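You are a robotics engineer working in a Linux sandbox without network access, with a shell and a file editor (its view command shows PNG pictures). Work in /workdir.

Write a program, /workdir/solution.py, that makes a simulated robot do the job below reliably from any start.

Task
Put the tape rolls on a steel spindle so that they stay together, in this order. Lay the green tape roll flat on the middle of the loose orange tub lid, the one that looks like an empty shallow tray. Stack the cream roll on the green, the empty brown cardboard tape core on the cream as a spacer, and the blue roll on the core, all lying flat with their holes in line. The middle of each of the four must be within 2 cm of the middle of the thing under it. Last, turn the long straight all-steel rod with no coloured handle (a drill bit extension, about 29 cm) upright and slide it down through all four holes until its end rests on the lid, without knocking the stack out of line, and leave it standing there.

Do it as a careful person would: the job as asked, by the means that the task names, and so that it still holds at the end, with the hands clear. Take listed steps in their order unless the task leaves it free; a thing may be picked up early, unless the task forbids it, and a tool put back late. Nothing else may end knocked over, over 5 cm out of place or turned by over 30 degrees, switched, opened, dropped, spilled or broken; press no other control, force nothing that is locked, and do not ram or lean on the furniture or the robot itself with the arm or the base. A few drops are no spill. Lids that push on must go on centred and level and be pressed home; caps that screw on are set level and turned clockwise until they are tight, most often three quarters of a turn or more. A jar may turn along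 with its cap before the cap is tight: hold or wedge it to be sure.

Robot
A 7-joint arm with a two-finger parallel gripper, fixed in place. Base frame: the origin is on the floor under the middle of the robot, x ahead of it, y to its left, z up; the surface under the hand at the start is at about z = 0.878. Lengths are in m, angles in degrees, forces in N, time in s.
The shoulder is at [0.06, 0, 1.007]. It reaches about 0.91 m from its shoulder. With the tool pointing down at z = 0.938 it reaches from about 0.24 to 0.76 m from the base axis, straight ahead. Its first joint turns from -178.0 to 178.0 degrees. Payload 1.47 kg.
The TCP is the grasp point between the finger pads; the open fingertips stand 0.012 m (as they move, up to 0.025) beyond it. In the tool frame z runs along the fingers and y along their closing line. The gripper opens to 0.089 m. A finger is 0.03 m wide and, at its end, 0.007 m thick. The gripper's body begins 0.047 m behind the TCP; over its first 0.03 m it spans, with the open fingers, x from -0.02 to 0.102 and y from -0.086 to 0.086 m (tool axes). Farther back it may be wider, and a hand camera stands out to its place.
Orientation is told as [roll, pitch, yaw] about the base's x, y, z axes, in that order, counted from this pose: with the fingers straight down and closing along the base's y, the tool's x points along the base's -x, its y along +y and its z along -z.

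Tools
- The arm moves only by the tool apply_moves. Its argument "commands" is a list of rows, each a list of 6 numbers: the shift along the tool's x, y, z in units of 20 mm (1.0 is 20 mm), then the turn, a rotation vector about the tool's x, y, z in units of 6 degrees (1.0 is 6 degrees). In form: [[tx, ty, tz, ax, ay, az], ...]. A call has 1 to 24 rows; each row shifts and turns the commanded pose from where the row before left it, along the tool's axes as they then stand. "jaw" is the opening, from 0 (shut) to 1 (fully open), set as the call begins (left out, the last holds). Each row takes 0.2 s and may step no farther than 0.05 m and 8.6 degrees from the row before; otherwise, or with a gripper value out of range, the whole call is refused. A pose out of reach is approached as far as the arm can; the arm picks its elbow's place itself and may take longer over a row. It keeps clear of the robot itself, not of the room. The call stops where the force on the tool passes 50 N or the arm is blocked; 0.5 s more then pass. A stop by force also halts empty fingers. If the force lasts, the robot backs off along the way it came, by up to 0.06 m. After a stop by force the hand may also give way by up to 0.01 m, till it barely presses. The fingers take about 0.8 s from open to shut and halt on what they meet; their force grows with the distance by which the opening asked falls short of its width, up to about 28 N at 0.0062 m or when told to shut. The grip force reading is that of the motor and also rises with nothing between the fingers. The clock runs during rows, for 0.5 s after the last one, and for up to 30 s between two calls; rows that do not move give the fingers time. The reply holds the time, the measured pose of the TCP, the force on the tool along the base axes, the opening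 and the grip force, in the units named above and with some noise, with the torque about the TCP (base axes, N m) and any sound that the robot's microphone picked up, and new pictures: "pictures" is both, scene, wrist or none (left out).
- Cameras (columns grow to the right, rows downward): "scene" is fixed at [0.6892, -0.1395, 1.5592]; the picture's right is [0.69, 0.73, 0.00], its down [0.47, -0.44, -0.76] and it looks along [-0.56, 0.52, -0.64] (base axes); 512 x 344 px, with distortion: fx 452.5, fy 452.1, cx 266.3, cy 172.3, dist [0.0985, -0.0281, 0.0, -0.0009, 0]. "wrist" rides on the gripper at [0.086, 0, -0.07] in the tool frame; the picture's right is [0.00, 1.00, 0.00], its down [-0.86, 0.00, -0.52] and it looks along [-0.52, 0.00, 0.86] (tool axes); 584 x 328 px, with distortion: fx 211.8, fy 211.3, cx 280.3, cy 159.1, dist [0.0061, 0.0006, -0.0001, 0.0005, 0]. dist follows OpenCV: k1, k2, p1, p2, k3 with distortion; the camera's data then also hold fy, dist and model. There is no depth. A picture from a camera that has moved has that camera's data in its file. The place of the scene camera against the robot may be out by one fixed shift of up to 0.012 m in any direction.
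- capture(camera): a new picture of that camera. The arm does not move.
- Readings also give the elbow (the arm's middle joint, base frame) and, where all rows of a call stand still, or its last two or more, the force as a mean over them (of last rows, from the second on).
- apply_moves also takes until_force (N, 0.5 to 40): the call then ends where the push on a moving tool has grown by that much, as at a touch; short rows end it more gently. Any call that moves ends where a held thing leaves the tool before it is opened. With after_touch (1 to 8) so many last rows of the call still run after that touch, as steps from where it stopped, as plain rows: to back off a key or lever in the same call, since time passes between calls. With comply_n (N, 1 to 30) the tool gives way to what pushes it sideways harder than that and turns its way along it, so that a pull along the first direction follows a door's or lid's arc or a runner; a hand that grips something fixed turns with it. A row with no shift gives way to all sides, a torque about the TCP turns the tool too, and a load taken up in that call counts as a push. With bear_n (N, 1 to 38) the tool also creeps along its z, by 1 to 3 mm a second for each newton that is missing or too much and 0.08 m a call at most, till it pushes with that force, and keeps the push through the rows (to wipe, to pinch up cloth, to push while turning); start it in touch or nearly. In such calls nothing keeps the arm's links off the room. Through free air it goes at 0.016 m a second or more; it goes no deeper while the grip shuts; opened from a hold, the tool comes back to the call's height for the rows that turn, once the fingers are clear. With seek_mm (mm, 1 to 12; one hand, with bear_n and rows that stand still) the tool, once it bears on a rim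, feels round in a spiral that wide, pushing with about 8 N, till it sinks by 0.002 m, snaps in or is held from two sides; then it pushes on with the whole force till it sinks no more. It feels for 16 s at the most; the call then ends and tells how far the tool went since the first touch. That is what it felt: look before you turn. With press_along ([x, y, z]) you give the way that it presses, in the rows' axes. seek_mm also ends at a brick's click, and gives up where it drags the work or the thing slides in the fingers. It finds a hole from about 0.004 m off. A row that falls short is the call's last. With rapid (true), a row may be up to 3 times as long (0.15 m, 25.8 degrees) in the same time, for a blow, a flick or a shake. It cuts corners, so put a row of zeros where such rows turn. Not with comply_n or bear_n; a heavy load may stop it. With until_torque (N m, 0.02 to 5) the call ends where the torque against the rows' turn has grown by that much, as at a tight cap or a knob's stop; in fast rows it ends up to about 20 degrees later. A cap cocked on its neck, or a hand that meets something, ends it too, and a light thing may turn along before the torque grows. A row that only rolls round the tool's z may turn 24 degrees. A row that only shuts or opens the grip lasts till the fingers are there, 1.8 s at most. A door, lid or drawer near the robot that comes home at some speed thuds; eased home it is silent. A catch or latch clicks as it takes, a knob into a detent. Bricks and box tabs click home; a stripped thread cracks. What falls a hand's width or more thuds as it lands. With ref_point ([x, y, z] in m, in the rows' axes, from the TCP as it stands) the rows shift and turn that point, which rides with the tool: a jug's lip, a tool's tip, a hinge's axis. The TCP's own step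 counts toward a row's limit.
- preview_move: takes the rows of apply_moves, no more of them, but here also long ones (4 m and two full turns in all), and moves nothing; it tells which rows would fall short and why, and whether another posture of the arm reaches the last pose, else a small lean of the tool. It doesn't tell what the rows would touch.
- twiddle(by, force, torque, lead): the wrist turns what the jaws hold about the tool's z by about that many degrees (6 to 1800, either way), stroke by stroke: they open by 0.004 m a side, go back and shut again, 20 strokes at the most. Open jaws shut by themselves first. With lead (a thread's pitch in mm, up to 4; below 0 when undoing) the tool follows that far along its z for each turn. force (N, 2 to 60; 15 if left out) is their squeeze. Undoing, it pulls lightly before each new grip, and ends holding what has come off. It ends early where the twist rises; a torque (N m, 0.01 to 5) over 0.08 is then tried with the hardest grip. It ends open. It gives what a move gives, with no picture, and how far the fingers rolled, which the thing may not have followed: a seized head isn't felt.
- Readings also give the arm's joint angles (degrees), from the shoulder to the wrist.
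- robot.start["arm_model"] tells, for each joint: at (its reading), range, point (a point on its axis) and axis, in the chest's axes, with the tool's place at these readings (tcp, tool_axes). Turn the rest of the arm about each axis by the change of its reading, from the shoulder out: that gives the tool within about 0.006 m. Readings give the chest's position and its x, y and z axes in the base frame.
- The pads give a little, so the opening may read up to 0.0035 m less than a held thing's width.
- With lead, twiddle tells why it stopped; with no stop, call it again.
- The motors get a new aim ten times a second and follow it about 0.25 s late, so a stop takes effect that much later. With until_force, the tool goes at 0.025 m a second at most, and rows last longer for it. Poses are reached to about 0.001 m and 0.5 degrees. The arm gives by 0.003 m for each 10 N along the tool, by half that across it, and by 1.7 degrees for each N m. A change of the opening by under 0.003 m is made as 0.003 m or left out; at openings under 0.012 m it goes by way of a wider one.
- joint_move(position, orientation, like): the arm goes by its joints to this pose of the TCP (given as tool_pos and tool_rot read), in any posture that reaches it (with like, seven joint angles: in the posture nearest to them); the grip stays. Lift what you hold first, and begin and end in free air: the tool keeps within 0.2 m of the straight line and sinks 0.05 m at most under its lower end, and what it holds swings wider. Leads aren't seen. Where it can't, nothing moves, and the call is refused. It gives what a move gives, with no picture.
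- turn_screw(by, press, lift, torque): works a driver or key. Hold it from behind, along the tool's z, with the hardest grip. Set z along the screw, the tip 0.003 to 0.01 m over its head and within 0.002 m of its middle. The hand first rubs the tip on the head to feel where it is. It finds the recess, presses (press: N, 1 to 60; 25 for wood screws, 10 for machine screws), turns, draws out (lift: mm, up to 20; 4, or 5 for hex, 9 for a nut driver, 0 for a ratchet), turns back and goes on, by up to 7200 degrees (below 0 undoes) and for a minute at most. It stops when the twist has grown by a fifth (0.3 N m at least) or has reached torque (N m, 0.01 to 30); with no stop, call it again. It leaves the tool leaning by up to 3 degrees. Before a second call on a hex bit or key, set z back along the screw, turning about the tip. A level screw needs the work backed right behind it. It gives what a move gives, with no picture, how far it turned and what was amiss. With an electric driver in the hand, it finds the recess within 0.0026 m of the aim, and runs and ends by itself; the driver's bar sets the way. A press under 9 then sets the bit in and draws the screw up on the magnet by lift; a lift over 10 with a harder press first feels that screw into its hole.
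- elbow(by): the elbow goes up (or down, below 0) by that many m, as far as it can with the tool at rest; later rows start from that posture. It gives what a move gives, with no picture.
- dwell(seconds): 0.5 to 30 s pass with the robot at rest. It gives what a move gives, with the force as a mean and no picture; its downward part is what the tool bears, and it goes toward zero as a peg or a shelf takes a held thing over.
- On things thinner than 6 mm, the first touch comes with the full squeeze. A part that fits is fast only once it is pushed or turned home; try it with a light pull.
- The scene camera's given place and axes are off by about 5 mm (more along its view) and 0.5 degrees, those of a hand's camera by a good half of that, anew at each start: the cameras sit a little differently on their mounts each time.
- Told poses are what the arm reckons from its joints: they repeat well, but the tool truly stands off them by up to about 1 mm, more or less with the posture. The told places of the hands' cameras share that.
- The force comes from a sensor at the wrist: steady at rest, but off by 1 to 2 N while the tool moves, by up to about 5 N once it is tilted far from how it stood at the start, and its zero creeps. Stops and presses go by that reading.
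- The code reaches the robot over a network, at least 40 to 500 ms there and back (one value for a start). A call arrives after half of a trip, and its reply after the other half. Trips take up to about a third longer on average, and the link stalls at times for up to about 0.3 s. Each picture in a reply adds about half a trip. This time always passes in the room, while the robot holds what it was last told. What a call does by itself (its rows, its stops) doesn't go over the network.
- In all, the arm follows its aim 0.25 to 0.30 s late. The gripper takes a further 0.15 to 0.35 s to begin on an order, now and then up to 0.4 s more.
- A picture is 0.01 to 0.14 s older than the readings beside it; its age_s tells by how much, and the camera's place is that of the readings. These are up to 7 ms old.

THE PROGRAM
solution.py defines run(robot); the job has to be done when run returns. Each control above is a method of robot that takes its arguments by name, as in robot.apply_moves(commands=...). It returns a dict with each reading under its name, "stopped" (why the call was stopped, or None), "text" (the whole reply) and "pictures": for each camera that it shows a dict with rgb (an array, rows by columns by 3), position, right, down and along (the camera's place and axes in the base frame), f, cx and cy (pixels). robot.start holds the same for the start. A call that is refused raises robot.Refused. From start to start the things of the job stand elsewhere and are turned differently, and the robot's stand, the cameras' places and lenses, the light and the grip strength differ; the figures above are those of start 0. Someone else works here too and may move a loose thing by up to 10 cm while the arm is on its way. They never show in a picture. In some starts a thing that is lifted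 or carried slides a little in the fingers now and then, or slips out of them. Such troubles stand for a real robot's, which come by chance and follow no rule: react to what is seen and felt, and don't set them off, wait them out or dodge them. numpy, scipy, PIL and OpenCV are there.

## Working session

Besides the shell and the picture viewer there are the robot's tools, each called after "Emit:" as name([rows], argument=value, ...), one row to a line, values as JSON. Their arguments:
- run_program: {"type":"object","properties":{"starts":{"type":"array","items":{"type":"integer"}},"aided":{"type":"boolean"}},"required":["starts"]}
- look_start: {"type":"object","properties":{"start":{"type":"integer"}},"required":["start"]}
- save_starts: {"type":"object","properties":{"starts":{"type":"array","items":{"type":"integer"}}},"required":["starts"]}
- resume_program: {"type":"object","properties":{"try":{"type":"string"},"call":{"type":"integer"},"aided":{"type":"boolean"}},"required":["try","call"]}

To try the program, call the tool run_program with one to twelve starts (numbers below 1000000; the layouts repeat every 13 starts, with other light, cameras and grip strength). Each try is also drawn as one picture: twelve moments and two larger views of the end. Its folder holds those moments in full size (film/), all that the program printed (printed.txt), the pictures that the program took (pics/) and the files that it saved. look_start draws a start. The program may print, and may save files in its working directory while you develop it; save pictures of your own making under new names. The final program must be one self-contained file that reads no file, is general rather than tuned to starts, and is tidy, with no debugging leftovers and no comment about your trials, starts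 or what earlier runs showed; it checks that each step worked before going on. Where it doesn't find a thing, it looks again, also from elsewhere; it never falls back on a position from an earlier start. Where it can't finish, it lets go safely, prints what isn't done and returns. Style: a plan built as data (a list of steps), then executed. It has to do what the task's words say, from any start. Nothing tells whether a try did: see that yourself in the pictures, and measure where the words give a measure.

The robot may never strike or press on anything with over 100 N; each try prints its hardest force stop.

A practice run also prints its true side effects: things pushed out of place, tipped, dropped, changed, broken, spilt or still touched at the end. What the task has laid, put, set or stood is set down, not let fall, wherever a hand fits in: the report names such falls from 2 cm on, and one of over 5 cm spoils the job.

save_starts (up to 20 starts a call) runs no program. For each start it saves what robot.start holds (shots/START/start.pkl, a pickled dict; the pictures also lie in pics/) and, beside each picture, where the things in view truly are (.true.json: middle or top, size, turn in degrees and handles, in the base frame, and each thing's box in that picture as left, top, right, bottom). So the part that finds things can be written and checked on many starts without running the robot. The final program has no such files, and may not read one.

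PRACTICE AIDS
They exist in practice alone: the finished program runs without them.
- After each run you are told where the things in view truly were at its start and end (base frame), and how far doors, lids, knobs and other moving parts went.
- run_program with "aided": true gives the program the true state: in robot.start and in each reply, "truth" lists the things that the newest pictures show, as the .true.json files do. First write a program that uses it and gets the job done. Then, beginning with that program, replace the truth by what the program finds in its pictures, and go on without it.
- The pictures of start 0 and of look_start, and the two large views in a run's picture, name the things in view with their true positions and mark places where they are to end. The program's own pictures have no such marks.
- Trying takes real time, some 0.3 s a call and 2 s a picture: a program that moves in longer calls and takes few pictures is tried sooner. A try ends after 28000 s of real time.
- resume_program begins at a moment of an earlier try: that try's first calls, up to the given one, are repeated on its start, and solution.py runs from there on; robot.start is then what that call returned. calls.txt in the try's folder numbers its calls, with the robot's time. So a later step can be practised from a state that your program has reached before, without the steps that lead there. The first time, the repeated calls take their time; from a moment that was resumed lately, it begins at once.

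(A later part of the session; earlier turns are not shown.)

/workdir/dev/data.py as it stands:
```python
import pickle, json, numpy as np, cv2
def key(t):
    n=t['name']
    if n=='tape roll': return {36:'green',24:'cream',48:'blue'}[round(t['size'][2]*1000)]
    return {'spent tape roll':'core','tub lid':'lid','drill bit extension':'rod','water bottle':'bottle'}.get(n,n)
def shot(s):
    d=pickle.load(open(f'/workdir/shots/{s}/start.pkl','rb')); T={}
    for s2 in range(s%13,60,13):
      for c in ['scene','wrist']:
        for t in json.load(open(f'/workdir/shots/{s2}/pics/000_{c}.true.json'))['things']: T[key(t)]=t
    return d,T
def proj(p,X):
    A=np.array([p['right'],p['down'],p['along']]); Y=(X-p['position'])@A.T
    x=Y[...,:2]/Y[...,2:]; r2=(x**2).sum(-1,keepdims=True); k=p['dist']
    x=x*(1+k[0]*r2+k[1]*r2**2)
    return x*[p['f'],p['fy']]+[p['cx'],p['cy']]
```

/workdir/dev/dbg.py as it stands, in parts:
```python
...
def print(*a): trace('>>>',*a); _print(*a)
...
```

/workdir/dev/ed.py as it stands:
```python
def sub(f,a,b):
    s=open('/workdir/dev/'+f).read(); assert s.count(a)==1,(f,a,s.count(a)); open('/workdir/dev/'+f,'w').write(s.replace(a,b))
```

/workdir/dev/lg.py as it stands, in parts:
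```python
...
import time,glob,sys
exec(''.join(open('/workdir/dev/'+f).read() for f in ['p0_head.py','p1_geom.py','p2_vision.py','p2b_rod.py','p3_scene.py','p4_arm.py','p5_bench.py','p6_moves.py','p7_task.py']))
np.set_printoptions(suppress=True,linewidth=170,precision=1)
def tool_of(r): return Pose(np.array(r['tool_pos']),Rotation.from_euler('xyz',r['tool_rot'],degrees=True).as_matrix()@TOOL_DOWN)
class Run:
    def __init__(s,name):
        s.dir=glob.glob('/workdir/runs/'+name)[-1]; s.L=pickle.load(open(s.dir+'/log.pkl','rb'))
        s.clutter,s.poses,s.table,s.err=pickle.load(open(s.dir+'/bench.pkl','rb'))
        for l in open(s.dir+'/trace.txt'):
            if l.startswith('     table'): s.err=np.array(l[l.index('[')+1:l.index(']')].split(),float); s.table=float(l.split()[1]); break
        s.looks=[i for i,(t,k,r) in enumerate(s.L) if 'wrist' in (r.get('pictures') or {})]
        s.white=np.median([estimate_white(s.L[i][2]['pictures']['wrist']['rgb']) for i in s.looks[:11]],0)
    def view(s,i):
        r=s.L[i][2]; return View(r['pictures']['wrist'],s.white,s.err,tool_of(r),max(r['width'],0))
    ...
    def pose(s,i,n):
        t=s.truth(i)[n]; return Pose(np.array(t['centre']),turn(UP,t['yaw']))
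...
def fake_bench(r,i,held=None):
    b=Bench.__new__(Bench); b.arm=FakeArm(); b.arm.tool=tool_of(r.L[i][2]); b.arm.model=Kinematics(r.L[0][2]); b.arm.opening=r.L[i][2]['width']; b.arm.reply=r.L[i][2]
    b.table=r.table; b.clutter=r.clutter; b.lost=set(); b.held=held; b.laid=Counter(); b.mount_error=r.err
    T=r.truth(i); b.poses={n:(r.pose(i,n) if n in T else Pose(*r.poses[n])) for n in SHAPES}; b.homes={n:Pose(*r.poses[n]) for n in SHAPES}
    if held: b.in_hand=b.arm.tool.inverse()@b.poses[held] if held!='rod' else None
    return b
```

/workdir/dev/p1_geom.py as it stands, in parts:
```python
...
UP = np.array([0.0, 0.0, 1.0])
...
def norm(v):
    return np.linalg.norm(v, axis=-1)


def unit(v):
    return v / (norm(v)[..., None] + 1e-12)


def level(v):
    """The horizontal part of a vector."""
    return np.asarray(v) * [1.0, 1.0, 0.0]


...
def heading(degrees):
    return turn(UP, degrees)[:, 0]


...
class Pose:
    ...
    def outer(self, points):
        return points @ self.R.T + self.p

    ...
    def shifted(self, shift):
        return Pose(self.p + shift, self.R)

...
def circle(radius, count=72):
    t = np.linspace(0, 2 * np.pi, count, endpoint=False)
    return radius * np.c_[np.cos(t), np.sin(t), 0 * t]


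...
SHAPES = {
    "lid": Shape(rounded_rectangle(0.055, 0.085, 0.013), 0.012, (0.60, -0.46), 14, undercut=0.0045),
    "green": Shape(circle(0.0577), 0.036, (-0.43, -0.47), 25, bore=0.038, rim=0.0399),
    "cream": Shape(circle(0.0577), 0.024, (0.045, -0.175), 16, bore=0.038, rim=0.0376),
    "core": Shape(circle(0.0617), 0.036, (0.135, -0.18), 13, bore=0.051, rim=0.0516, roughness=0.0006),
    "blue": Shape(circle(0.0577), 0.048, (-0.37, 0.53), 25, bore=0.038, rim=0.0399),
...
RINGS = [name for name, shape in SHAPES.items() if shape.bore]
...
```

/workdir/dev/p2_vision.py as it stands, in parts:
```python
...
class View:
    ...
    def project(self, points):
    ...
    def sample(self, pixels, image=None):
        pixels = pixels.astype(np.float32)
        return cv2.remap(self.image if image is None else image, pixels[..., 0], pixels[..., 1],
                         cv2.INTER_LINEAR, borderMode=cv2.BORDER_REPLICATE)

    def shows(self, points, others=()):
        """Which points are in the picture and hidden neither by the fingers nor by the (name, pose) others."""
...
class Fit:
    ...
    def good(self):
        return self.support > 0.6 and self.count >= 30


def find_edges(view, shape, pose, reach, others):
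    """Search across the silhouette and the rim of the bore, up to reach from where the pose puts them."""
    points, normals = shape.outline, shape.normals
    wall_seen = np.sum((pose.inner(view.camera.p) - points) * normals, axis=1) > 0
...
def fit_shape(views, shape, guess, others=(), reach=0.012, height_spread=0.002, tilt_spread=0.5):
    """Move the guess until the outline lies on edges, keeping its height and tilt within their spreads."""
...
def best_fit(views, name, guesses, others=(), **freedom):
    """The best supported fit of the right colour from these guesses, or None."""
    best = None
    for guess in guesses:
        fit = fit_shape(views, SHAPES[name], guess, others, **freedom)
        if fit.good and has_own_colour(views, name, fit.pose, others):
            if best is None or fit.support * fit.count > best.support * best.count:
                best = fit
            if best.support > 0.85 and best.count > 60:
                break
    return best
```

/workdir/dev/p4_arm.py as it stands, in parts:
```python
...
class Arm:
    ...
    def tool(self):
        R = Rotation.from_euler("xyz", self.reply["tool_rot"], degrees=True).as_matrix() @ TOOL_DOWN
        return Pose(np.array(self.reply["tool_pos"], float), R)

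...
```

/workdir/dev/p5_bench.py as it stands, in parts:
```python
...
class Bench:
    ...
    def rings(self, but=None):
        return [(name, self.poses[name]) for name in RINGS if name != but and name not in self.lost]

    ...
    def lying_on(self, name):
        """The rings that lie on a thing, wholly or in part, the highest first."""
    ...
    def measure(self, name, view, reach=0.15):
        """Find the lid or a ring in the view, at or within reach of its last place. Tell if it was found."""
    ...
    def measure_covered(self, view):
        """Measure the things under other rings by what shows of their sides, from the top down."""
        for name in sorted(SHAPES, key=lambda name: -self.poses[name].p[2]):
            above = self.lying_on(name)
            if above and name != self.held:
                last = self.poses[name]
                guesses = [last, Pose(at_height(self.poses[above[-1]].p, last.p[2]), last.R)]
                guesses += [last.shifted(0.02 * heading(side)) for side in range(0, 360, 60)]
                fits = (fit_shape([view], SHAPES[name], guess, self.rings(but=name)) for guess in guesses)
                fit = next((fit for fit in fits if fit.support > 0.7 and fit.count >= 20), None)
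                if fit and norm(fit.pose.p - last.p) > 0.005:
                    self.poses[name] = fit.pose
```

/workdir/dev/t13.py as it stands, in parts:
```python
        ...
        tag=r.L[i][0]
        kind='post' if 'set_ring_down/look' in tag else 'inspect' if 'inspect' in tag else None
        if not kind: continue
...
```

View /workdir/v/a.png

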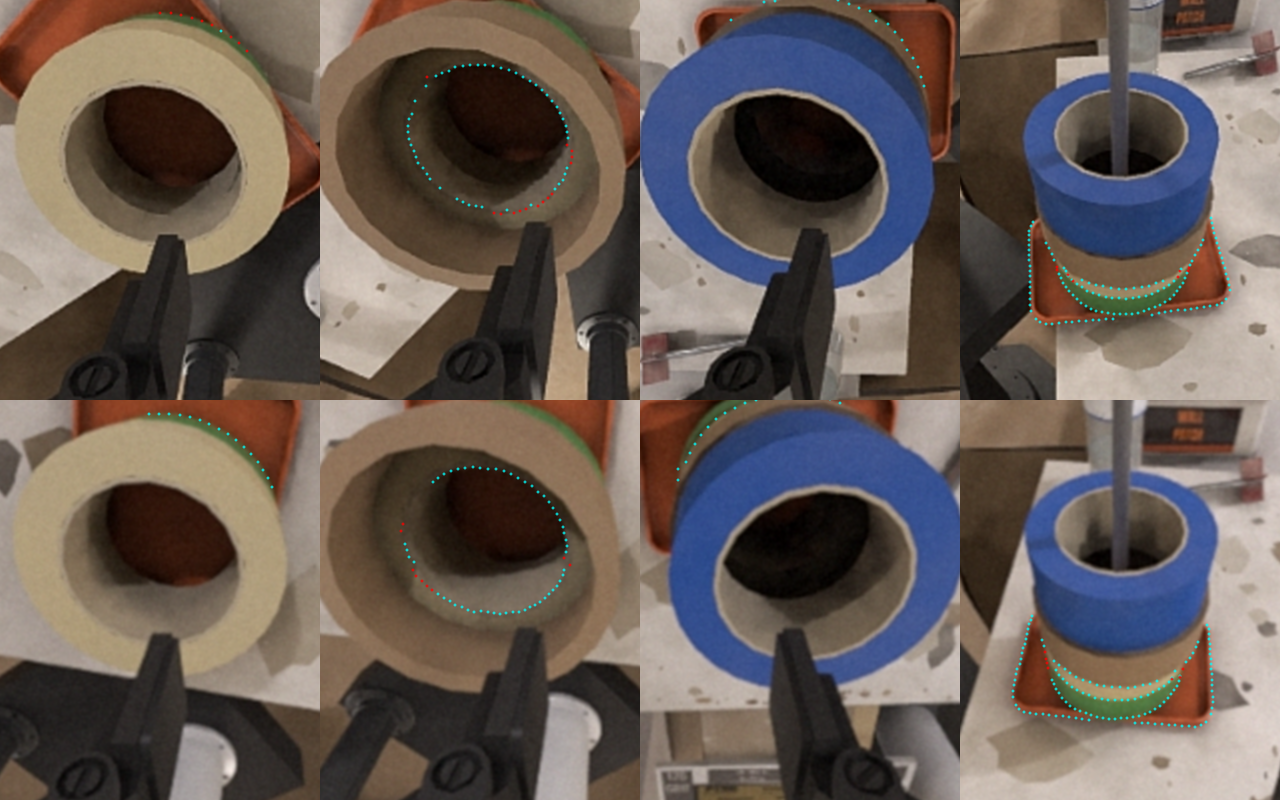

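```bash
cd /workdir/dev; python - <<'E'
from ed import sub
sub('p5_bench.py','''                guesses += [last.shifted(0.02 * heading(side)) for side in range(0, 360, 60)]
                fits = (fit_shape([view], SHAPES[name], guess, self.rings(but=name)) for guess in guesses)
                fit = next((fit for fit in fits if fit.support > 0.7 and fit.count >= 20), None)
                if fit and norm(fit.pose.p - last.p) > 0.005:
                    self.poses[name] = fit.pose
''','''                guesses += [last.shifted(0.02 * heading(side)) for side in range(0, 360, 60)]
                fits = [fit_shape([view], SHAPES[name], guess, self.rings(but=name)) for guess in guesses]
                stayed = max((fit.count for fit in fits if norm(fit.pose.p - last.p) < 0.006), default=0)
                best = max(fits, key=lambda fit: fit.count)
                if best.count >= max(20, 1.3 * stayed) and best.support > 0.55:
                    self.poses[name] = best.pose
''')
E
cat > t12.py <<'E'
from lg import *
rng=np.random.default_rng(0)
order=['lid','green','cream','core','blue']
res={}; t0=time.time(); N=0
for d in sorted(glob.glob('/workdir/runs/'+sys.argv[1])):
    r=Run(d.split('/')[-1])
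    for i in r.looks:
        tag=r.L[i][0]
        kind='post' if 'set_ring_down/look' in tag else 'inspect' if 'inspect' in tag else 'beside' if 'place_ring/look_at' in tag and 'look_at' not in r.L[i-2][0] and 'look_at' not in r.L[i-3][0].replace('pick_ring/look_at','') else 'rod' if 'stand_rod/look_at' in tag and 1.11<r.L[i][2]['tool_pos'][2]<1.15 else None
        if not kind: continue
        v=r.view(i); b=fake_bench(r,i); true=dict(b.poses)
        if kind=='beside': b.held=min(RINGS,key=lambda n:norm(b.poses[n].p-v.tool.p))
        st=[n for n in order if n=='lid' or n in b.lying_on('lid')]
        if len(st)<2: continue
        b.poses={k:p.shifted(0.001*UP) for k,p in true.items()}; b.measure_covered(v); N+=1
        for n in st[:-1]: res.setdefault((kind,n,0),[]).append(norm(level(b.poses[n].p-true[n].p))*1000)
        for n in ([st[-2]] if kind in('post','beside') else st[:-1]):
            for mag in (0.018,):
                b.poses={k:p.shifted(0.001*UP) for k,p in true.items()}
                b.poses[n]=b.poses[n].shifted(mag*heading(rng.uniform(0,360)))
                b.measure_covered(v); N+=1
                res.setdefault((kind,n,mag),[]).append(norm(level(b.poses[n].p-true[n].p))*1000)
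for k,e in sorted(res.items()): print(k,len(e),[int(x) for x in e if x>3] if k[2]==0 else np.round(e).astype(int))
print((time.time()-t0)/N)
E
python t12.py '010_*'
```

```text
('beside', 'cream', 0) 8 []
('beside', 'cream', 0.018) 8 [18 18  2 18  1 18  1  1]
('beside', 'green', 0) 14 []
('beside', 'green', 0.018) 6 [18 18 18 18 18 18]
('beside', 'lid', 0) 22 []
('beside', 'lid', 0.018) 8 [2 1 1 1 1 1 1 1]
('inspect', 'core', 0) 8 [8]
('inspect', 'core', 0.018) 8 [18 18 18 18 18  9  1 18]
('inspect', 'cream', 0) 8 []
('inspect', 'cream', 0.018) 8 [ 2  1  0  0  2 18  2  2]
('inspect', 'green', 0) 8 []
('inspect', 'green', 0.018) 8 [2 1 1 1 2 1 2 1]
('inspect', 'lid', 0) 8 []
('inspect', 'lid', 0.018) 8 [2 0 0 1 2 2 2 2]
('post', 'core', 0) 8 []
('post', 'core', 0.018) 8 [18 18  1  0  2 18 18 18]
('post', 'cream', 0) 16 []
('post', 'cream', 0.018) 8 [ 2  1  0 18  2  1  2  2]
('post', 'green', 0) 24 []
('post', 'green', 0.018) 8 [18 18 18 18 18 18 18 18]
('post', 'lid', 0) 34 []
('post', 'lid', 0.018) 10 [1 1 1 0 0 1 1 1 0 1]
('rod', 'core', 0) 8 []
('rod', 'core', 0.018) 8 [18 18 18 18 18 18 18 18]
('rod', 'cream', 0) 8 []
('rod', 'cream', 0.018) 8 [18 18 18 18 18 18 18 18]
('rod', 'green', 0) 8 []
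('rod', 'green', 0.018) 8 [18 18 18 18 18 18 18 18]
('rod', 'lid', 0) 8 []
('rod', 'lid', 0.018) 8 [18 18 18 18 18 18 18 18]
0.23303045332431793
```

```bash
cd /workdir/dev; python - <<'E'
from ed import sub
sub('p5_bench.py','''                stayed = max((fit.count for fit in fits if norm(fit.pose.p - last.p) < 0.006), default=0)
                best = max(fits, key=lambda fit: fit.count)
                if best.count >= max(20, 1.3 * stayed) and best.support > 0.55:
''','''                stayed = max((fit.merit for fit in fits if norm(fit.pose.p - last.p) < 0.006), default=0)
                best = max(fits, key=lambda fit: fit.merit)
                if best.merit > max(13, 1.4 * stayed) and best.support > 0.65:
''')
sub('p2_vision.py','''        return self.support > 0.6 and self.count >= 30
''','''        return self.support > 0.6 and self.count >= 30

    @property
    def merit(self):
        return self.support * self.count
''')
sub('p2_vision.py','''fit.support * fit.count > best.support * best.count''','''fit.merit > best.merit''')
E
sed -i "s/if not kind: continue/if kind not in('post','inspect'): continue/" t12.py; python t12.py '0[01][089]_*'
```

```text
Traceback (most recent call last):
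  File "/workdir/dev/t12.py", line 6, in <module>
    r=Run(d.split('/')[-1])
  File "/workdir/dev/lg.py", line 9, in __init__
    s.clutter,s.poses,s.table,s.err=pickle.load(open(s.dir+'/bench.pkl','rb'))
                                                ~~~~^^^^^^^^^^^^^^^^^^^^^^^^^
FileNotFoundError: [Errno 2] No such file or directory: '/workdir/runs/009_start9/bench.pkl'
```

```bash
cd /workdir/dev; sed -i "s|^    r=Run(d.split('/')\[-1\])|    if not glob.glob(d+'/bench.pkl'): continue\n    r=Run(d.split('/')[-1])|" t12.py; python t12.py '0[01][089]_*'
```

```text
('inspect', 'core', 0) 15 []
('inspect', 'core', 0.018) 15 [18 18 18  1 18 18 18 18 18 18 18 18 18 18  1]
('inspect', 'cream', 0) 15 []
('inspect', 'cream', 0.018) 15 [18  1  1 18 18 18 18 18  1 18  0  2 18  2  2]
('inspect', 'green', 0) 15 []
('inspect', 'green', 0.018) 15 [4 1 1 1 2 1 2 2 1 1 1 2 1 2 1]
('inspect', 'lid', 0) 15 []
('inspect', 'lid', 0.018) 15 [4 1 1 2 2 2 3 2 0 0 1 2 2 2 2]
('post', 'core', 0) 17 []
('post', 'core', 0.018) 17 [2 2 1 2 0 1 1 1 1 2 2 1 0 2 0 1 0]
('post', 'cream', 0) 34 []
('post', 'cream', 0.018) 17 [ 2  1  1  1 18  2 18  2  2  2  1 18  1  2  1  2  2]
('post', 'green', 0) 51 []
('post', 'green', 0.018) 17 [18 18 18 18 18 18 18 18 18  2 18 18 18 18 18  0 18]
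('post', 'lid', 0) 71 []
('post', 'lid', 0.018) 20 [2 1 1 0 1 1 2 1 2 0 1 1 1 0 0 1 1 1 0 1]
0.29296487926887477
```

```bash
cd /workdir/dev; cat > t14.py <<'E'
from lg import *
for d in sorted(glob.glob('/workdir/runs/0[01][0689]_*')):
    if not glob.glob(d+'/bench.pkl'): continue
    r=Run(d.split('/')[-1]); out=[]
    for i in r.looks:
        tag=r.L[i][0]
        if not('inspect' in tag or ('find_rod' in tag and r.L[i][2]['tool_pos'][2]>1.2)): continue
        v=r.view(i); b=fake_bench(r,i); b.measure('blue',v); shape=SHAPES['blue']
        points=b.poses['blue'].outer(circle((shape.radius+shape.rim)/2,300)+shape.height/2*UP)
        c=v.sample(v.project(points)[None])[0]; seen=v.shows(points)
        s=np.log(c/c[:,1:2])[:,[0,2]]@unit(np.array(shape.colour)); s=s/np.median(s)
        out.append('%s seen %d min %.2f n<.5 %d n<.65 %d n<.8 %d'%(tag[10:17],seen.sum(),s[seen].min(),(s[seen]<.5).sum(),(s[seen]<.65).sum(),(s[seen]<.8).sum()))
    print(d[-10:],' | '.join(out))
E
python t14.py
```

```text
006_start0 find_ro seen 300 min 0.88 n<.5 0 n<.65 0 n<.8 0 | inspect seen 300 min 0.09 n<.5 11 n<.65 12 n<.8 14
008_start1 find_ro seen 300 min 0.85 n<.5 0 n<.65 0 n<.8 0 | inspect seen 300 min 0.07 n<.5 11 n<.65 13 n<.8 15
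008_start2 find_ro seen 300 min 0.87 n<.5 0 n<.65 0 n<.8 0 | inspect seen 300 min 0.10 n<.5 11 n<.65 12 n<.8 14
008_start3 find_ro seen 300 min 0.88 n<.5 0 n<.65 0 n<.8 0
008_start4 find_ro seen 300 min 0.87 n<.5 0 n<.65 0 n<.8 0 | inspect seen 300 min 0.07 n<.5 11 n<.65 13 n<.8 15
009_start3 find_ro seen 300 min 0.87 n<.5 0 n<.65 0 n<.8 0 | inspect seen 300 min 0.08 n<.5 10 n<.65 12 n<.8 14
009_start5 find_ro seen 300 min 0.86 n<.5 0 n<.65 0 n<.8 0 | inspect seen 300 min 0.11 n<.5 11 n<.65 13 n<.8 15
009_start6 find_ro seen 300 min 0.87 n<.5 0 n<.65 0 n<.8 0 | inspect seen 300 min 0.09 n<.5 10 n<.65 12 n<.8 14
009_start7 find_ro seen 300 min 0.86 n<.5 0 n<.65 0 n<.8 0 | inspect seen 300 min 0.07 n<.5 12 n<.65 12 n<.8 14
009_start8 find_ro seen 300 min 0.85 n<.5 0 n<.65 0 n<.8 0
10_start10 find_ro seen 243 min 0.88 n<.5 0 n<.65 0 n<.8 0 | inspect seen 300 min 0.09 n<.5 12 n<.65 13 n<.8 15
10_start11 find_ro seen 300 min 0.88 n<.5 0 n<.65 0 n<.8 0 | inspect seen 300 min 0.12 n<.5 11 n<.65 12 n<.8 14
10_start12 find_ro seen 300 min 0.89 n<.5 0 n<.65 0 n<.8 0 | inspect seen 300 min 0.14 n<.5 10 n<.65 12 n<.8 14
10_start13 find_ro seen 300 min 0.86 n<.5 0 n<.65 0 n<.8 0 | inspect seen 300 min 0.11 n<.5 10 n<.65 11 n<.8 13
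10_start14 find_ro seen 300 min 0.85 n<.5 0 n<.65 0 n<.8 0 | inspect seen 300 min 0.11 n<.5 11 n<.65 13 n<.8 15
10_start15 find_ro seen 287 min 0.86 n<.5 0 n<.65 0 n<.8 0 | inspect seen 300 min 0.12 n<.5 11 n<.65 13 n<.8 15
010_start8 find_ro seen 300 min 0.84 n<.5 0 n<.65 0 n<.8 0 | inspect seen 300 min 0.05 n<.5 10 n<.65 12 n<.8 14
010_start9 find_ro seen 300 min 0.87 n<.5 0 n<.65 0 n<.8 0 | inspect seen 300 min 0.14 n<.5 9 n<.65 10 n<.8 12
```

```bash
cd /workdir/dev; cat build.sh; wc -l p*.py; cat p0_head.py p1_geom.py p3_scene.py p4_arm.py
```

```text
#!/bin/bash
cd /workdir/dev
cat p0_head.py p1_geom.py p2_vision.py p2b_rod.py p3_scene.py p4_arm.py p5_bench.py p6_moves.py p7_task.py "$@" > ../solution.py
python -c "import ast;ast.parse(open('../solution.py').read())" && wc -l ../solution.py
   17 p0_head.py
  235 p1_geom.py
  257 p2_vision.py
   95 p2b_rod.py
   66 p3_scene.py
  146 p4_arm.py
  162 p5_bench.py
  182 p6_moves.py
  428 p7_task.py
 1588 total
"""Stack four tape rolls on a tub lid and stand a steel rod in their holes.

Things are found in the pictures by colour and then measured by fitting their known outlines to edges.
Each roll is pinched by its wall; it and the thing under it are measured again just before it is set down.
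The rod is taken near its thin end, turned upright and stood on its socket, its wider and heavier end.
Lengths are in metres, angles in degrees, forces in newtons.
"""
from collections import Counter
from contextlib import suppress
from dataclasses import dataclass

import cv2
import numpy as np
from scipy.optimize import least_squares
from scipy.spatial import cKDTree
from scipy.spatial.transform import Rotation, Slerp

# ---------------------------------------------------------------- geometry

UP = np.array([0.0, 0.0, 1.0])
TOOL_DOWN = np.diag([-1.0, 1.0, -1.0])


def norm(v):
    return np.linalg.norm(v, axis=-1)


def unit(v):
    return v / (norm(v)[..., None] + 1e-12)


def level(v):
    """The horizontal part of a vector."""
    return np.asarray(v) * [1.0, 1.0, 0.0]


def at_height(point, z):
    return np.array([point[0], point[1], z])


def spin(vector):
    return Rotation.from_rotvec(vector).as_matrix()


def turn(axis, degrees):
    return spin(np.radians(degrees) * np.asarray(axis, float))


def heading(degrees):
    return turn(UP, degrees)[:, 0]


def heading_of(v):
    return np.degrees(np.arctan2(v[1], v[0]))


def wrap(degrees):
    return (degrees + 180.0) % 360.0 - 180.0


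def angle_between(a, b):
    return np.degrees(np.arccos(np.clip(unit(a) @ unit(b), -1.0, 1.0)))


def swing(a, b):
    """The shortest rotation that takes direction a to direction b."""
    return turn(unit(np.cross(a, b)), angle_between(a, b))


def facing(camera_side, lean=0.0):
    """Tool axes with the hand camera on that heading and the fingers leant from straight down towards it."""
    return turn(UP, camera_side) @ turn([0, 1, 0], -lean) @ turn(UP, 180) @ TOOL_DOWN


def ramp(x, low, high):
    return np.clip((x - low) / (high - low), 0.0, 1.0)


@dataclass
class Pose:
    p: np.ndarray
    R: np.ndarray

    def __matmul__(self, other):
        return Pose(self.p + self.R @ other.p, self.R @ other.R)

    def inverse(self):
        return Pose(-self.R.T @ self.p, self.R.T)

    def outer(self, points):
        return points @ self.R.T + self.p

    def inner(self, points):
        return (points - self.p) @ self.R

    def shifted(self, shift):
        return Pose(self.p + shift, self.R)

    def nudged(self, change):
        """Shifted by change[:3] and turned about its own origin by the rotation vector change[3:]."""
        return Pose(self.p + change[:3], spin(change[3:]) @ self.R)

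    @property
    def tilt(self):
        return angle_between(self.R[:, 2], UP)


# ---------------------------------------------------------------- the things and the hand

@dataclass
class Shape:
    """A prism about its own z, with its origin in its middle; a ring if it has a bore."""
    outline: np.ndarray
    height: float
    colour: tuple             # log(red / green) and log(blue / green), against white
    hue_spread: float
    bore: float = 0.0
    rim: float = 0.0          # radius of the best seen edge round the bore
    roughness: float = 0.0004
    undercut: float = 0.0     # how far above the underside the wall curves in

    @property
    def normals(self):
        tangent = np.roll(self.outline, -1, 0) - np.roll(self.outline, 1, 0)
        return unit(np.cross(tangent, UP))

    @property
    def radius(self):
        return norm(self.outline).mean()

    @property
    def wall(self):
        """How far apart the flat pads stand on the curved wall."""
        return self.radius - np.sqrt(self.bore ** 2 - 0.015 ** 2)

    @property
    def pinch(self):
        """How far the middle of the pinched wall is from the ring's."""
        return self.radius - self.wall / 2 - 0.001


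def circle(radius, count=72):
    t = np.linspace(0, 2 * np.pi, count, endpoint=False)
    return radius * np.c_[np.cos(t), np.sin(t), 0 * t]


def rounded_rectangle(a, b, corner, count=96):
    ring = circle(1.0, 720)
    dense = np.sign(ring + 1e-9) * [a - corner, b - corner, 0] + corner * ring
    dense = np.vstack([dense, dense[:1]])
    run = np.r_[0, np.cumsum(norm(np.diff(dense, axis=0)))]
    even = np.linspace(0, run[-1], count, endpoint=False)
    return np.stack([np.interp(even, run, column) for column in dense.T], axis=1)


SHAPES = {
    "lid": Shape(rounded_rectangle(0.055, 0.085, 0.013), 0.012, (0.60, -0.46), 14, undercut=0.0045),
    "green": Shape(circle(0.0577), 0.036, (-0.43, -0.47), 25, bore=0.038, rim=0.0399),
    "cream": Shape(circle(0.0577), 0.024, (0.045, -0.175), 16, bore=0.038, rim=0.0376),
    "core": Shape(circle(0.0617), 0.036, (0.135, -0.18), 13, bore=0.051, rim=0.0516, roughness=0.0006),
    "blue": Shape(circle(0.0577), 0.048, (-0.37, 0.53), 25, bore=0.038, rim=0.0399),
}
RINGS = [name for name, shape in SHAPES.items() if shape.bore]

ROD_LENGTH, ROD_RADIUS = 0.29, 0.005
SOCKET_LENGTH, SOCKET_RADIUS = 0.04, 0.0085
SHAFT_LENGTH = ROD_LENGTH - SOCKET_LENGTH
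FULL_OPENING = 0.089


def fingertip(opening):
    """How far the fingertips stand beyond the TCP; they swing forward as they close."""
    return 0.0255 - 0.0135 * (opening / FULL_OPENING) ** 2.4


def finger_boxes(opening):
    """Boxes (low and high corner, tool frame) round the tips, pads, knuckles and links of both fingers."""
    y, z = opening / 2, fingertip(opening)
    one = np.array([[[-0.013, y, z - 0.006], [0.013, y + 0.009, z]],
                    [[-0.016, y, z - 0.036], [0.016, y + 0.013, z - 0.005]],
                    [[-0.017, y, z - 0.056], [0.017, y + 0.025, z - 0.030]],
                    [[-0.019, y, -0.080], [0.019, y + 0.044, z - 0.050]]])
    other = np.sort(one * [1, -1, 1], axis=1)
    return np.concatenate([one, other])


HAND_BOXES = np.array([[[-0.025, -0.055, -0.077], [0.025, 0.055, -0.047]],       # palm
                       [[-0.038, -0.055, -0.150], [0.038, 0.055, -0.077]],       # body
                       [[-0.068, -0.025, -0.150], [-0.038, 0.025, -0.070]],      # connector
                       [[0.025, -0.025, -0.130], [0.106, 0.025, -0.047]],        # camera
                       [[-0.046, -0.046, -0.300], [0.046, 0.046, -0.150]]])      # wrist


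def box_points(boxes, spacing=0.008):
    """Points on the faces of boxes."""
    points = []
    for low, high in boxes:
        axes = [np.linspace(a, b, int(np.ceil((b - a) / spacing)) + 1) for a, b in zip(low, high)]
        grid = np.stack(np.meshgrid(*axes), axis=-1).reshape(-1, 3)
        points.append(grid[np.any((grid == low) | (grid == high), axis=1)])
    return np.vstack(points)


BODY_POINTS = box_points(HAND_BOXES)


def hand_points(opening):
    return np.vstack([box_points(finger_boxes(opening)), BODY_POINTS])


def body_points(name):
    """Points all over the top and bottom of a thing, in its own frame."""
    if name == "rod":
        end, thin, thick = ROD_LENGTH / 2, ROD_RADIUS, SOCKET_RADIUS
        return box_points([[[-end, -thin, -thin], [end, thin, thin]],
                           [[end - SOCKET_LENGTH, -thick, -thick], [end, thick, thick]]], 0.004)
    shape = SHAPES[name]
    face = np.vstack([shape.outline * share for share in np.arange(1, shape.bore / shape.radius - 0.01, -0.055)])
    return np.vstack([face + shape.height / 2 * UP, face - shape.height / 2 * UP])


class Relief:
    """A map of how high things stand, seen from above."""
    STEP = 0.003

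    def __init__(self, points, floor):
        self.corner = points[:, :2].min(axis=0) - 0.1
        cells = self.cells(points)
        self.heights = np.full(cells.max(axis=0) + 34, floor, np.float32)
        np.maximum.at(self.heights, tuple(cells.T), points[:, 2])
        self.widened = {}

    def cells(self, points):
        return np.round((points[:, :2] - self.corner) / self.STEP).astype(int)

    def headroom(self, points, margin):
        """By how much the points clear everything that lies within the margin of them sideways."""
        if margin not in self.widened:
            size = 2 * round(margin / self.STEP) + 1
            self.widened[margin] = cv2.dilate(self.heights, cv2.getStructuringElement(cv2.MORPH_ELLIPSE, (size, size)))
        cells = np.clip(self.cells(points), 0, np.array(self.heights.shape) - 1)
        return np.min(points[:, 2] - self.widened[margin][tuple(cells.T)])

    def clearance(self, points, limit):
        """The widest sideways margin, up to the limit, that the points keep from everything as high as they are."""
        kept = 0.0
        for margin in (0.003, 0.006, 0.009, 0.012, 0.015, 0.018, 0.024, 0.03, 0.039, 0.048, 0.06):
            if margin > limit or self.headroom(points, margin) < 0.001:
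                break
            kept = margin
        return kept



# ---------------------------------------------------------------- measuring the bench

def calibrate(views, fits, table):
    """Fit the hand camera's mounting error, the table's height and the things' poses to all views at once."""
    names = list(fits)
    spread = np.r_[[0.003] * 3, np.radians([0.3] * 3), 0.02, np.tile([0.02, 0.02, 0.001, 0.1], len(names))] / 4

    def unpack(x):
        for view in views:
            view.correct(x[:6])
        poses = {}
        for name, (dx, dy, dz, yaw) in zip(names, x[7:].reshape(-1, 4)):
            start = fits[name].pose
            poses[name] = Pose(at_height(start.p, table + x[6] + SHAPES[name].height / 2) + [dx, dy, dz],
                               turn(UP, heading_of(start.R[:, 0]) + np.degrees(yaw)))
        return poses

    def misfit(x):
        poses = unpack(x)
        errors = np.concatenate([e.misfit(poses[name]) for name in names for e in fits[name].edges])
        return np.r_[np.sign(errors) * 2 * np.sqrt(np.log1p((errors / 2) ** 2)), x / spread]

    x = least_squares(misfit, np.zeros(len(spread)), x_scale=spread, max_nfev=25).x
    return x[:6], table + x[6], unpack(x)


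def raised_points(views, table):
    """Points that stand above the table, by sweeping a level plane through three neighbouring views."""
    main = views[0]
    pixels = np.stack(np.meshgrid(*map(np.arange, main.size)), axis=-1)
    rays = main.rays(pixels).reshape(*pixels.shape[:2], 3)
    rays = rays / np.maximum(-rays[..., 2:], 0.3)
    heights = table + np.r_[-0.9, -0.6, -0.4, -0.25, -0.15, -0.1, -0.06, -0.04, np.arange(-0.024, 0.26, 0.004)]

    def detail(view):
        grey = np.log(view.image.mean(axis=2))
        return grey - cv2.GaussianBlur(grey, (0, 0), 3)

    def window(image):
        return cv2.GaussianBlur(image, (0, 0), 2.5)

    def point(z):
        return main.camera.p + rays * (main.camera.p[2] - z)[..., None]

    details = [detail(view) for view in views]
    energy = window(details[0] ** 2)
    costs = np.zeros((len(heights), *energy.shape), np.float32)
    for cost, z in zip(costs, heights):
        for view, image in zip(views[1:], details[1:]):
            other = view.sample(view.project(point(z)), image)
            cost += window((other - details[0]) ** 2) / (energy + window(other ** 2) + 0.0005) / (len(views) - 1)
    z, cost = heights[costs.argmin(axis=0)], costs.min(axis=0)
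    rival = np.where(np.abs(heights[:, None, None] - z) > 0.025, costs, 9).min(axis=0)
    points = point(z)
    sure = (cost < 0.2) & (rival > 1.5 * cost + 0.05) & (np.abs(details[0]) > 0.04) & (rays[..., 2] < -0.99)
    sure &= (z > table + 0.010) & (z < heights[-1])
    for view in views:
        sure &= view.shows(points)
    for _ in range(2):
        alike = sum(np.roll(sure, (i, j), (0, 1)) & (np.abs(np.roll(z, (i, j), (0, 1)) - z) < 0.01)
                    for i in range(-3, 4) for j in range(-3, 4))
        sure &= alike >= 8
    return np.unique(np.round(points[sure] / 0.005), axis=0) * 0.005

# ---------------------------------------------------------------- the arm

class Trouble(Exception):
    """A step did not go as planned."""


class Kinematics:
    """The arm's model, for choosing poses that it can reach in an easy, elbow-up posture."""

    def __init__(self, start):
        model = start["arm_model"]
        chest = Pose(np.array(start["chest position"]), np.array(start["chest axes"]).T)
        self.zero, self.limits = np.array(model["at"]), np.array(model["range"])
        self.points = chest.outer(np.array(model["point"]))
        self.axes = unit(np.array(model["axis"]) @ chest.R.T)
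        self.tool = chest @ Pose(np.array(model["tcp"]),
                                 Rotation.from_matrix(np.array(model["tool_axes"]).T).as_matrix())

    def bearing(self, point):
        return heading_of(point - self.points[0])

    def twist(self, pose):
        """Where the hand camera stands round the tool, counted from the side that faces away from the robot."""
        return wrap(heading_of(np.cross(pose.R[:, 1], -UP)) - self.bearing(pose.p))

    def forward(self, joints):
        """The tool's pose, and a point and the axis of each joint."""
        link, points, axes = Pose(np.zeros(3), np.eye(3)), [], []
        for point, axis, R in zip(self.points, self.axes, spin(np.radians(joints - self.zero)[:, None] * self.axes)):
            points.append(link.outer(point))
            axes.append(link.R @ axis)
            link = link @ Pose(point - R @ point, R)
        return link @ self.tool, np.array(points), np.array(axes)

    def solve(self, pose):
        """Joint angles for the pose, well within their ranges, or None."""
        joints = np.array([self.bearing(pose.p), 0, 0, 90, 0, 90, -self.twist(pose)])
        for _ in range(40):
            tool, points, axes = self.forward(joints)
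            error = np.r_[pose.p - tool.p, 0.3 * Rotation.from_matrix(pose.R @ tool.R.T).as_rotvec()]
            if norm(error) < 0.0005:
                return joints
            slope = np.vstack([np.cross(axes, tool.p - points).T, 0.3 * axes.T]) * [1, 1, 0, 1, 1, 1, 1]
            step = np.degrees(slope.T @ np.linalg.solve(slope @ slope.T + 1e-4 * np.eye(6), error))
            joints = np.clip(joints + step * min(1.0, 25 / np.abs(step).max()),
                             self.limits[:, 0] + 8, self.limits[:, 1] - 8)
        return None

    def within_reach(self, pose):
        """The pose, drawn in towards the robot as far as it takes to reach it."""
        inward = -heading(self.bearing(pose.p))
        for distance in np.arange(0, 0.3, 0.02):
            if self.solve(pose.shifted(distance * inward)) is not None:
                return pose.shifted(distance * inward)
        raise Trouble("a pose is out of reach")

    def between(self, start, goal):
        """Poses along a straight line, turning the way round that the wrist's range allows."""
        side = self.bearing(start.p) + self.twist(start)
        change = wrap(self.bearing(goal.p) - self.bearing(start.p)) + self.twist(goal) - self.twist(start)
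        upright = turn(UP, -side) @ start.R
        lean = Rotation.from_matrix(turn(UP, -side - change) @ goal.R @ upright.T).as_rotvec()
        count = int(max(norm(goal.p - start.p) / 0.015, abs(change) / 5, np.degrees(norm(lean)) / 5)) + 2
        return [Pose(start.p + share * (goal.p - start.p), turn(UP, side + share * change) @ spin(share * lean) @ upright)
                for share in np.linspace(0, 1, count)]


class Arm:
    """Moves in base coordinates, and the latest readings."""

    def __init__(self, robot):
        self.robot, self.reply = robot, robot.start
        self.model = Kinematics(robot.start)

    @property
    def tool(self):
        R = Rotation.from_euler("xyz", self.reply["tool_rot"], degrees=True).as_matrix() @ TOOL_DOWN
        return Pose(np.array(self.reply["tool_pos"], float), R)

    @property
    def opening(self):
        return max(self.reply["width"], 0.0)

    def call(self, control, **arguments):
        try:
            self.reply = getattr(self.robot, control)(**arguments)
        except self.robot.Refused as refusal:
            raise Trouble(f"{control} was refused: {refusal}") from refusal
        return self.reply["stopped"]

    def rows(self, poses, speed, turn_speed):
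        """Rows along straight lines through the poses, starting and ending gently."""
        path = [self.tool, *poses]
        turns = Rotation.from_matrix([pose.R for pose in path])
        places = np.array([pose.p for pose in path])
        legs = np.maximum(norm(np.diff(places, axis=0)) / speed,
                          np.degrees((turns[1:] * turns[:-1].inv()).magnitude()) / turn_speed)
        clock = np.r_[0, np.cumsum(legs + 1e-6)]
        steps = np.ones(int(np.ceil(clock[-1] / 0.2)) + 1)
        steps[[0, -1]] = 0.5
        times = np.minimum(clock[-1] * np.cumsum(steps) / steps.sum(), clock[-1])
        rows, here = [], path[0]
        for time, R in zip(times, Slerp(clock, turns)(times).as_matrix()):
            there = Pose(np.array([np.interp(time, clock, column) for column in places.T]), R)
            step, here = here.inverse() @ there, there
            rows.append([*(step.p / 0.02), *(np.degrees(Rotation.from_matrix(step.R).as_rotvec()) / 6)])
        return np.round(rows, 5).tolist()

    def move(self, *poses, speed=0.15, turn_speed=38.0, opening=None, touch=None):
        """Go through the poses. With touch, stop where the push grows by that much and tell if it did."""
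        options = {} if opening is None else {"jaw": opening / FULL_OPENING}
        if touch:
            options["until_force"] = touch
        rows = self.rows(poses, speed, turn_speed)
        for first in range(0, len(rows), 24):
            stopped = self.call("apply_moves", commands=rows[first:first + 24], **options)
            if stopped and touch and "force" in stopped:
                return True
            if stopped:
                raise Trouble(f"the move ended early: {stopped}")
        if norm(self.tool.p - poses[-1].p) > 0.006 or norm((self.tool.R - poses[-1].R).ravel()) > 0.06:
            raise Trouble("the arm fell short of its goal")
        return False

    def swing_to(self, pose):
        """Go by the joints, through free air, into an easy posture."""
        joints = self.model.solve(pose)
        if joints is None:
            raise Trouble("a pose is out of reach")
        angles = Rotation.from_matrix(pose.R @ TOOL_DOWN).as_euler("xyz", degrees=True)
        stopped = self.call("joint_move", position=pose.p.tolist(), orientation=angles.tolist(), like=joints.tolist())
        if stopped:
            raise Trouble(f"the move ended early: {stopped}")

    def keep_elbow_up(self):
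        if self.reply["elbow"][2] < self.model.points[0, 2] + 0.1:
            self.call("elbow", by=0.2)

    def grip(self, opening):
        self.call("apply_moves", commands=[[0.0] * 6] * 2, jaw=opening / FULL_OPENING)

    def photograph(self, camera):
        """A picture taken after a moment at rest, so that it agrees with the readings."""
        self.call("apply_moves", commands=[[0.0] * 6], pictures=camera)
        return self.reply["pictures"][camera]
```

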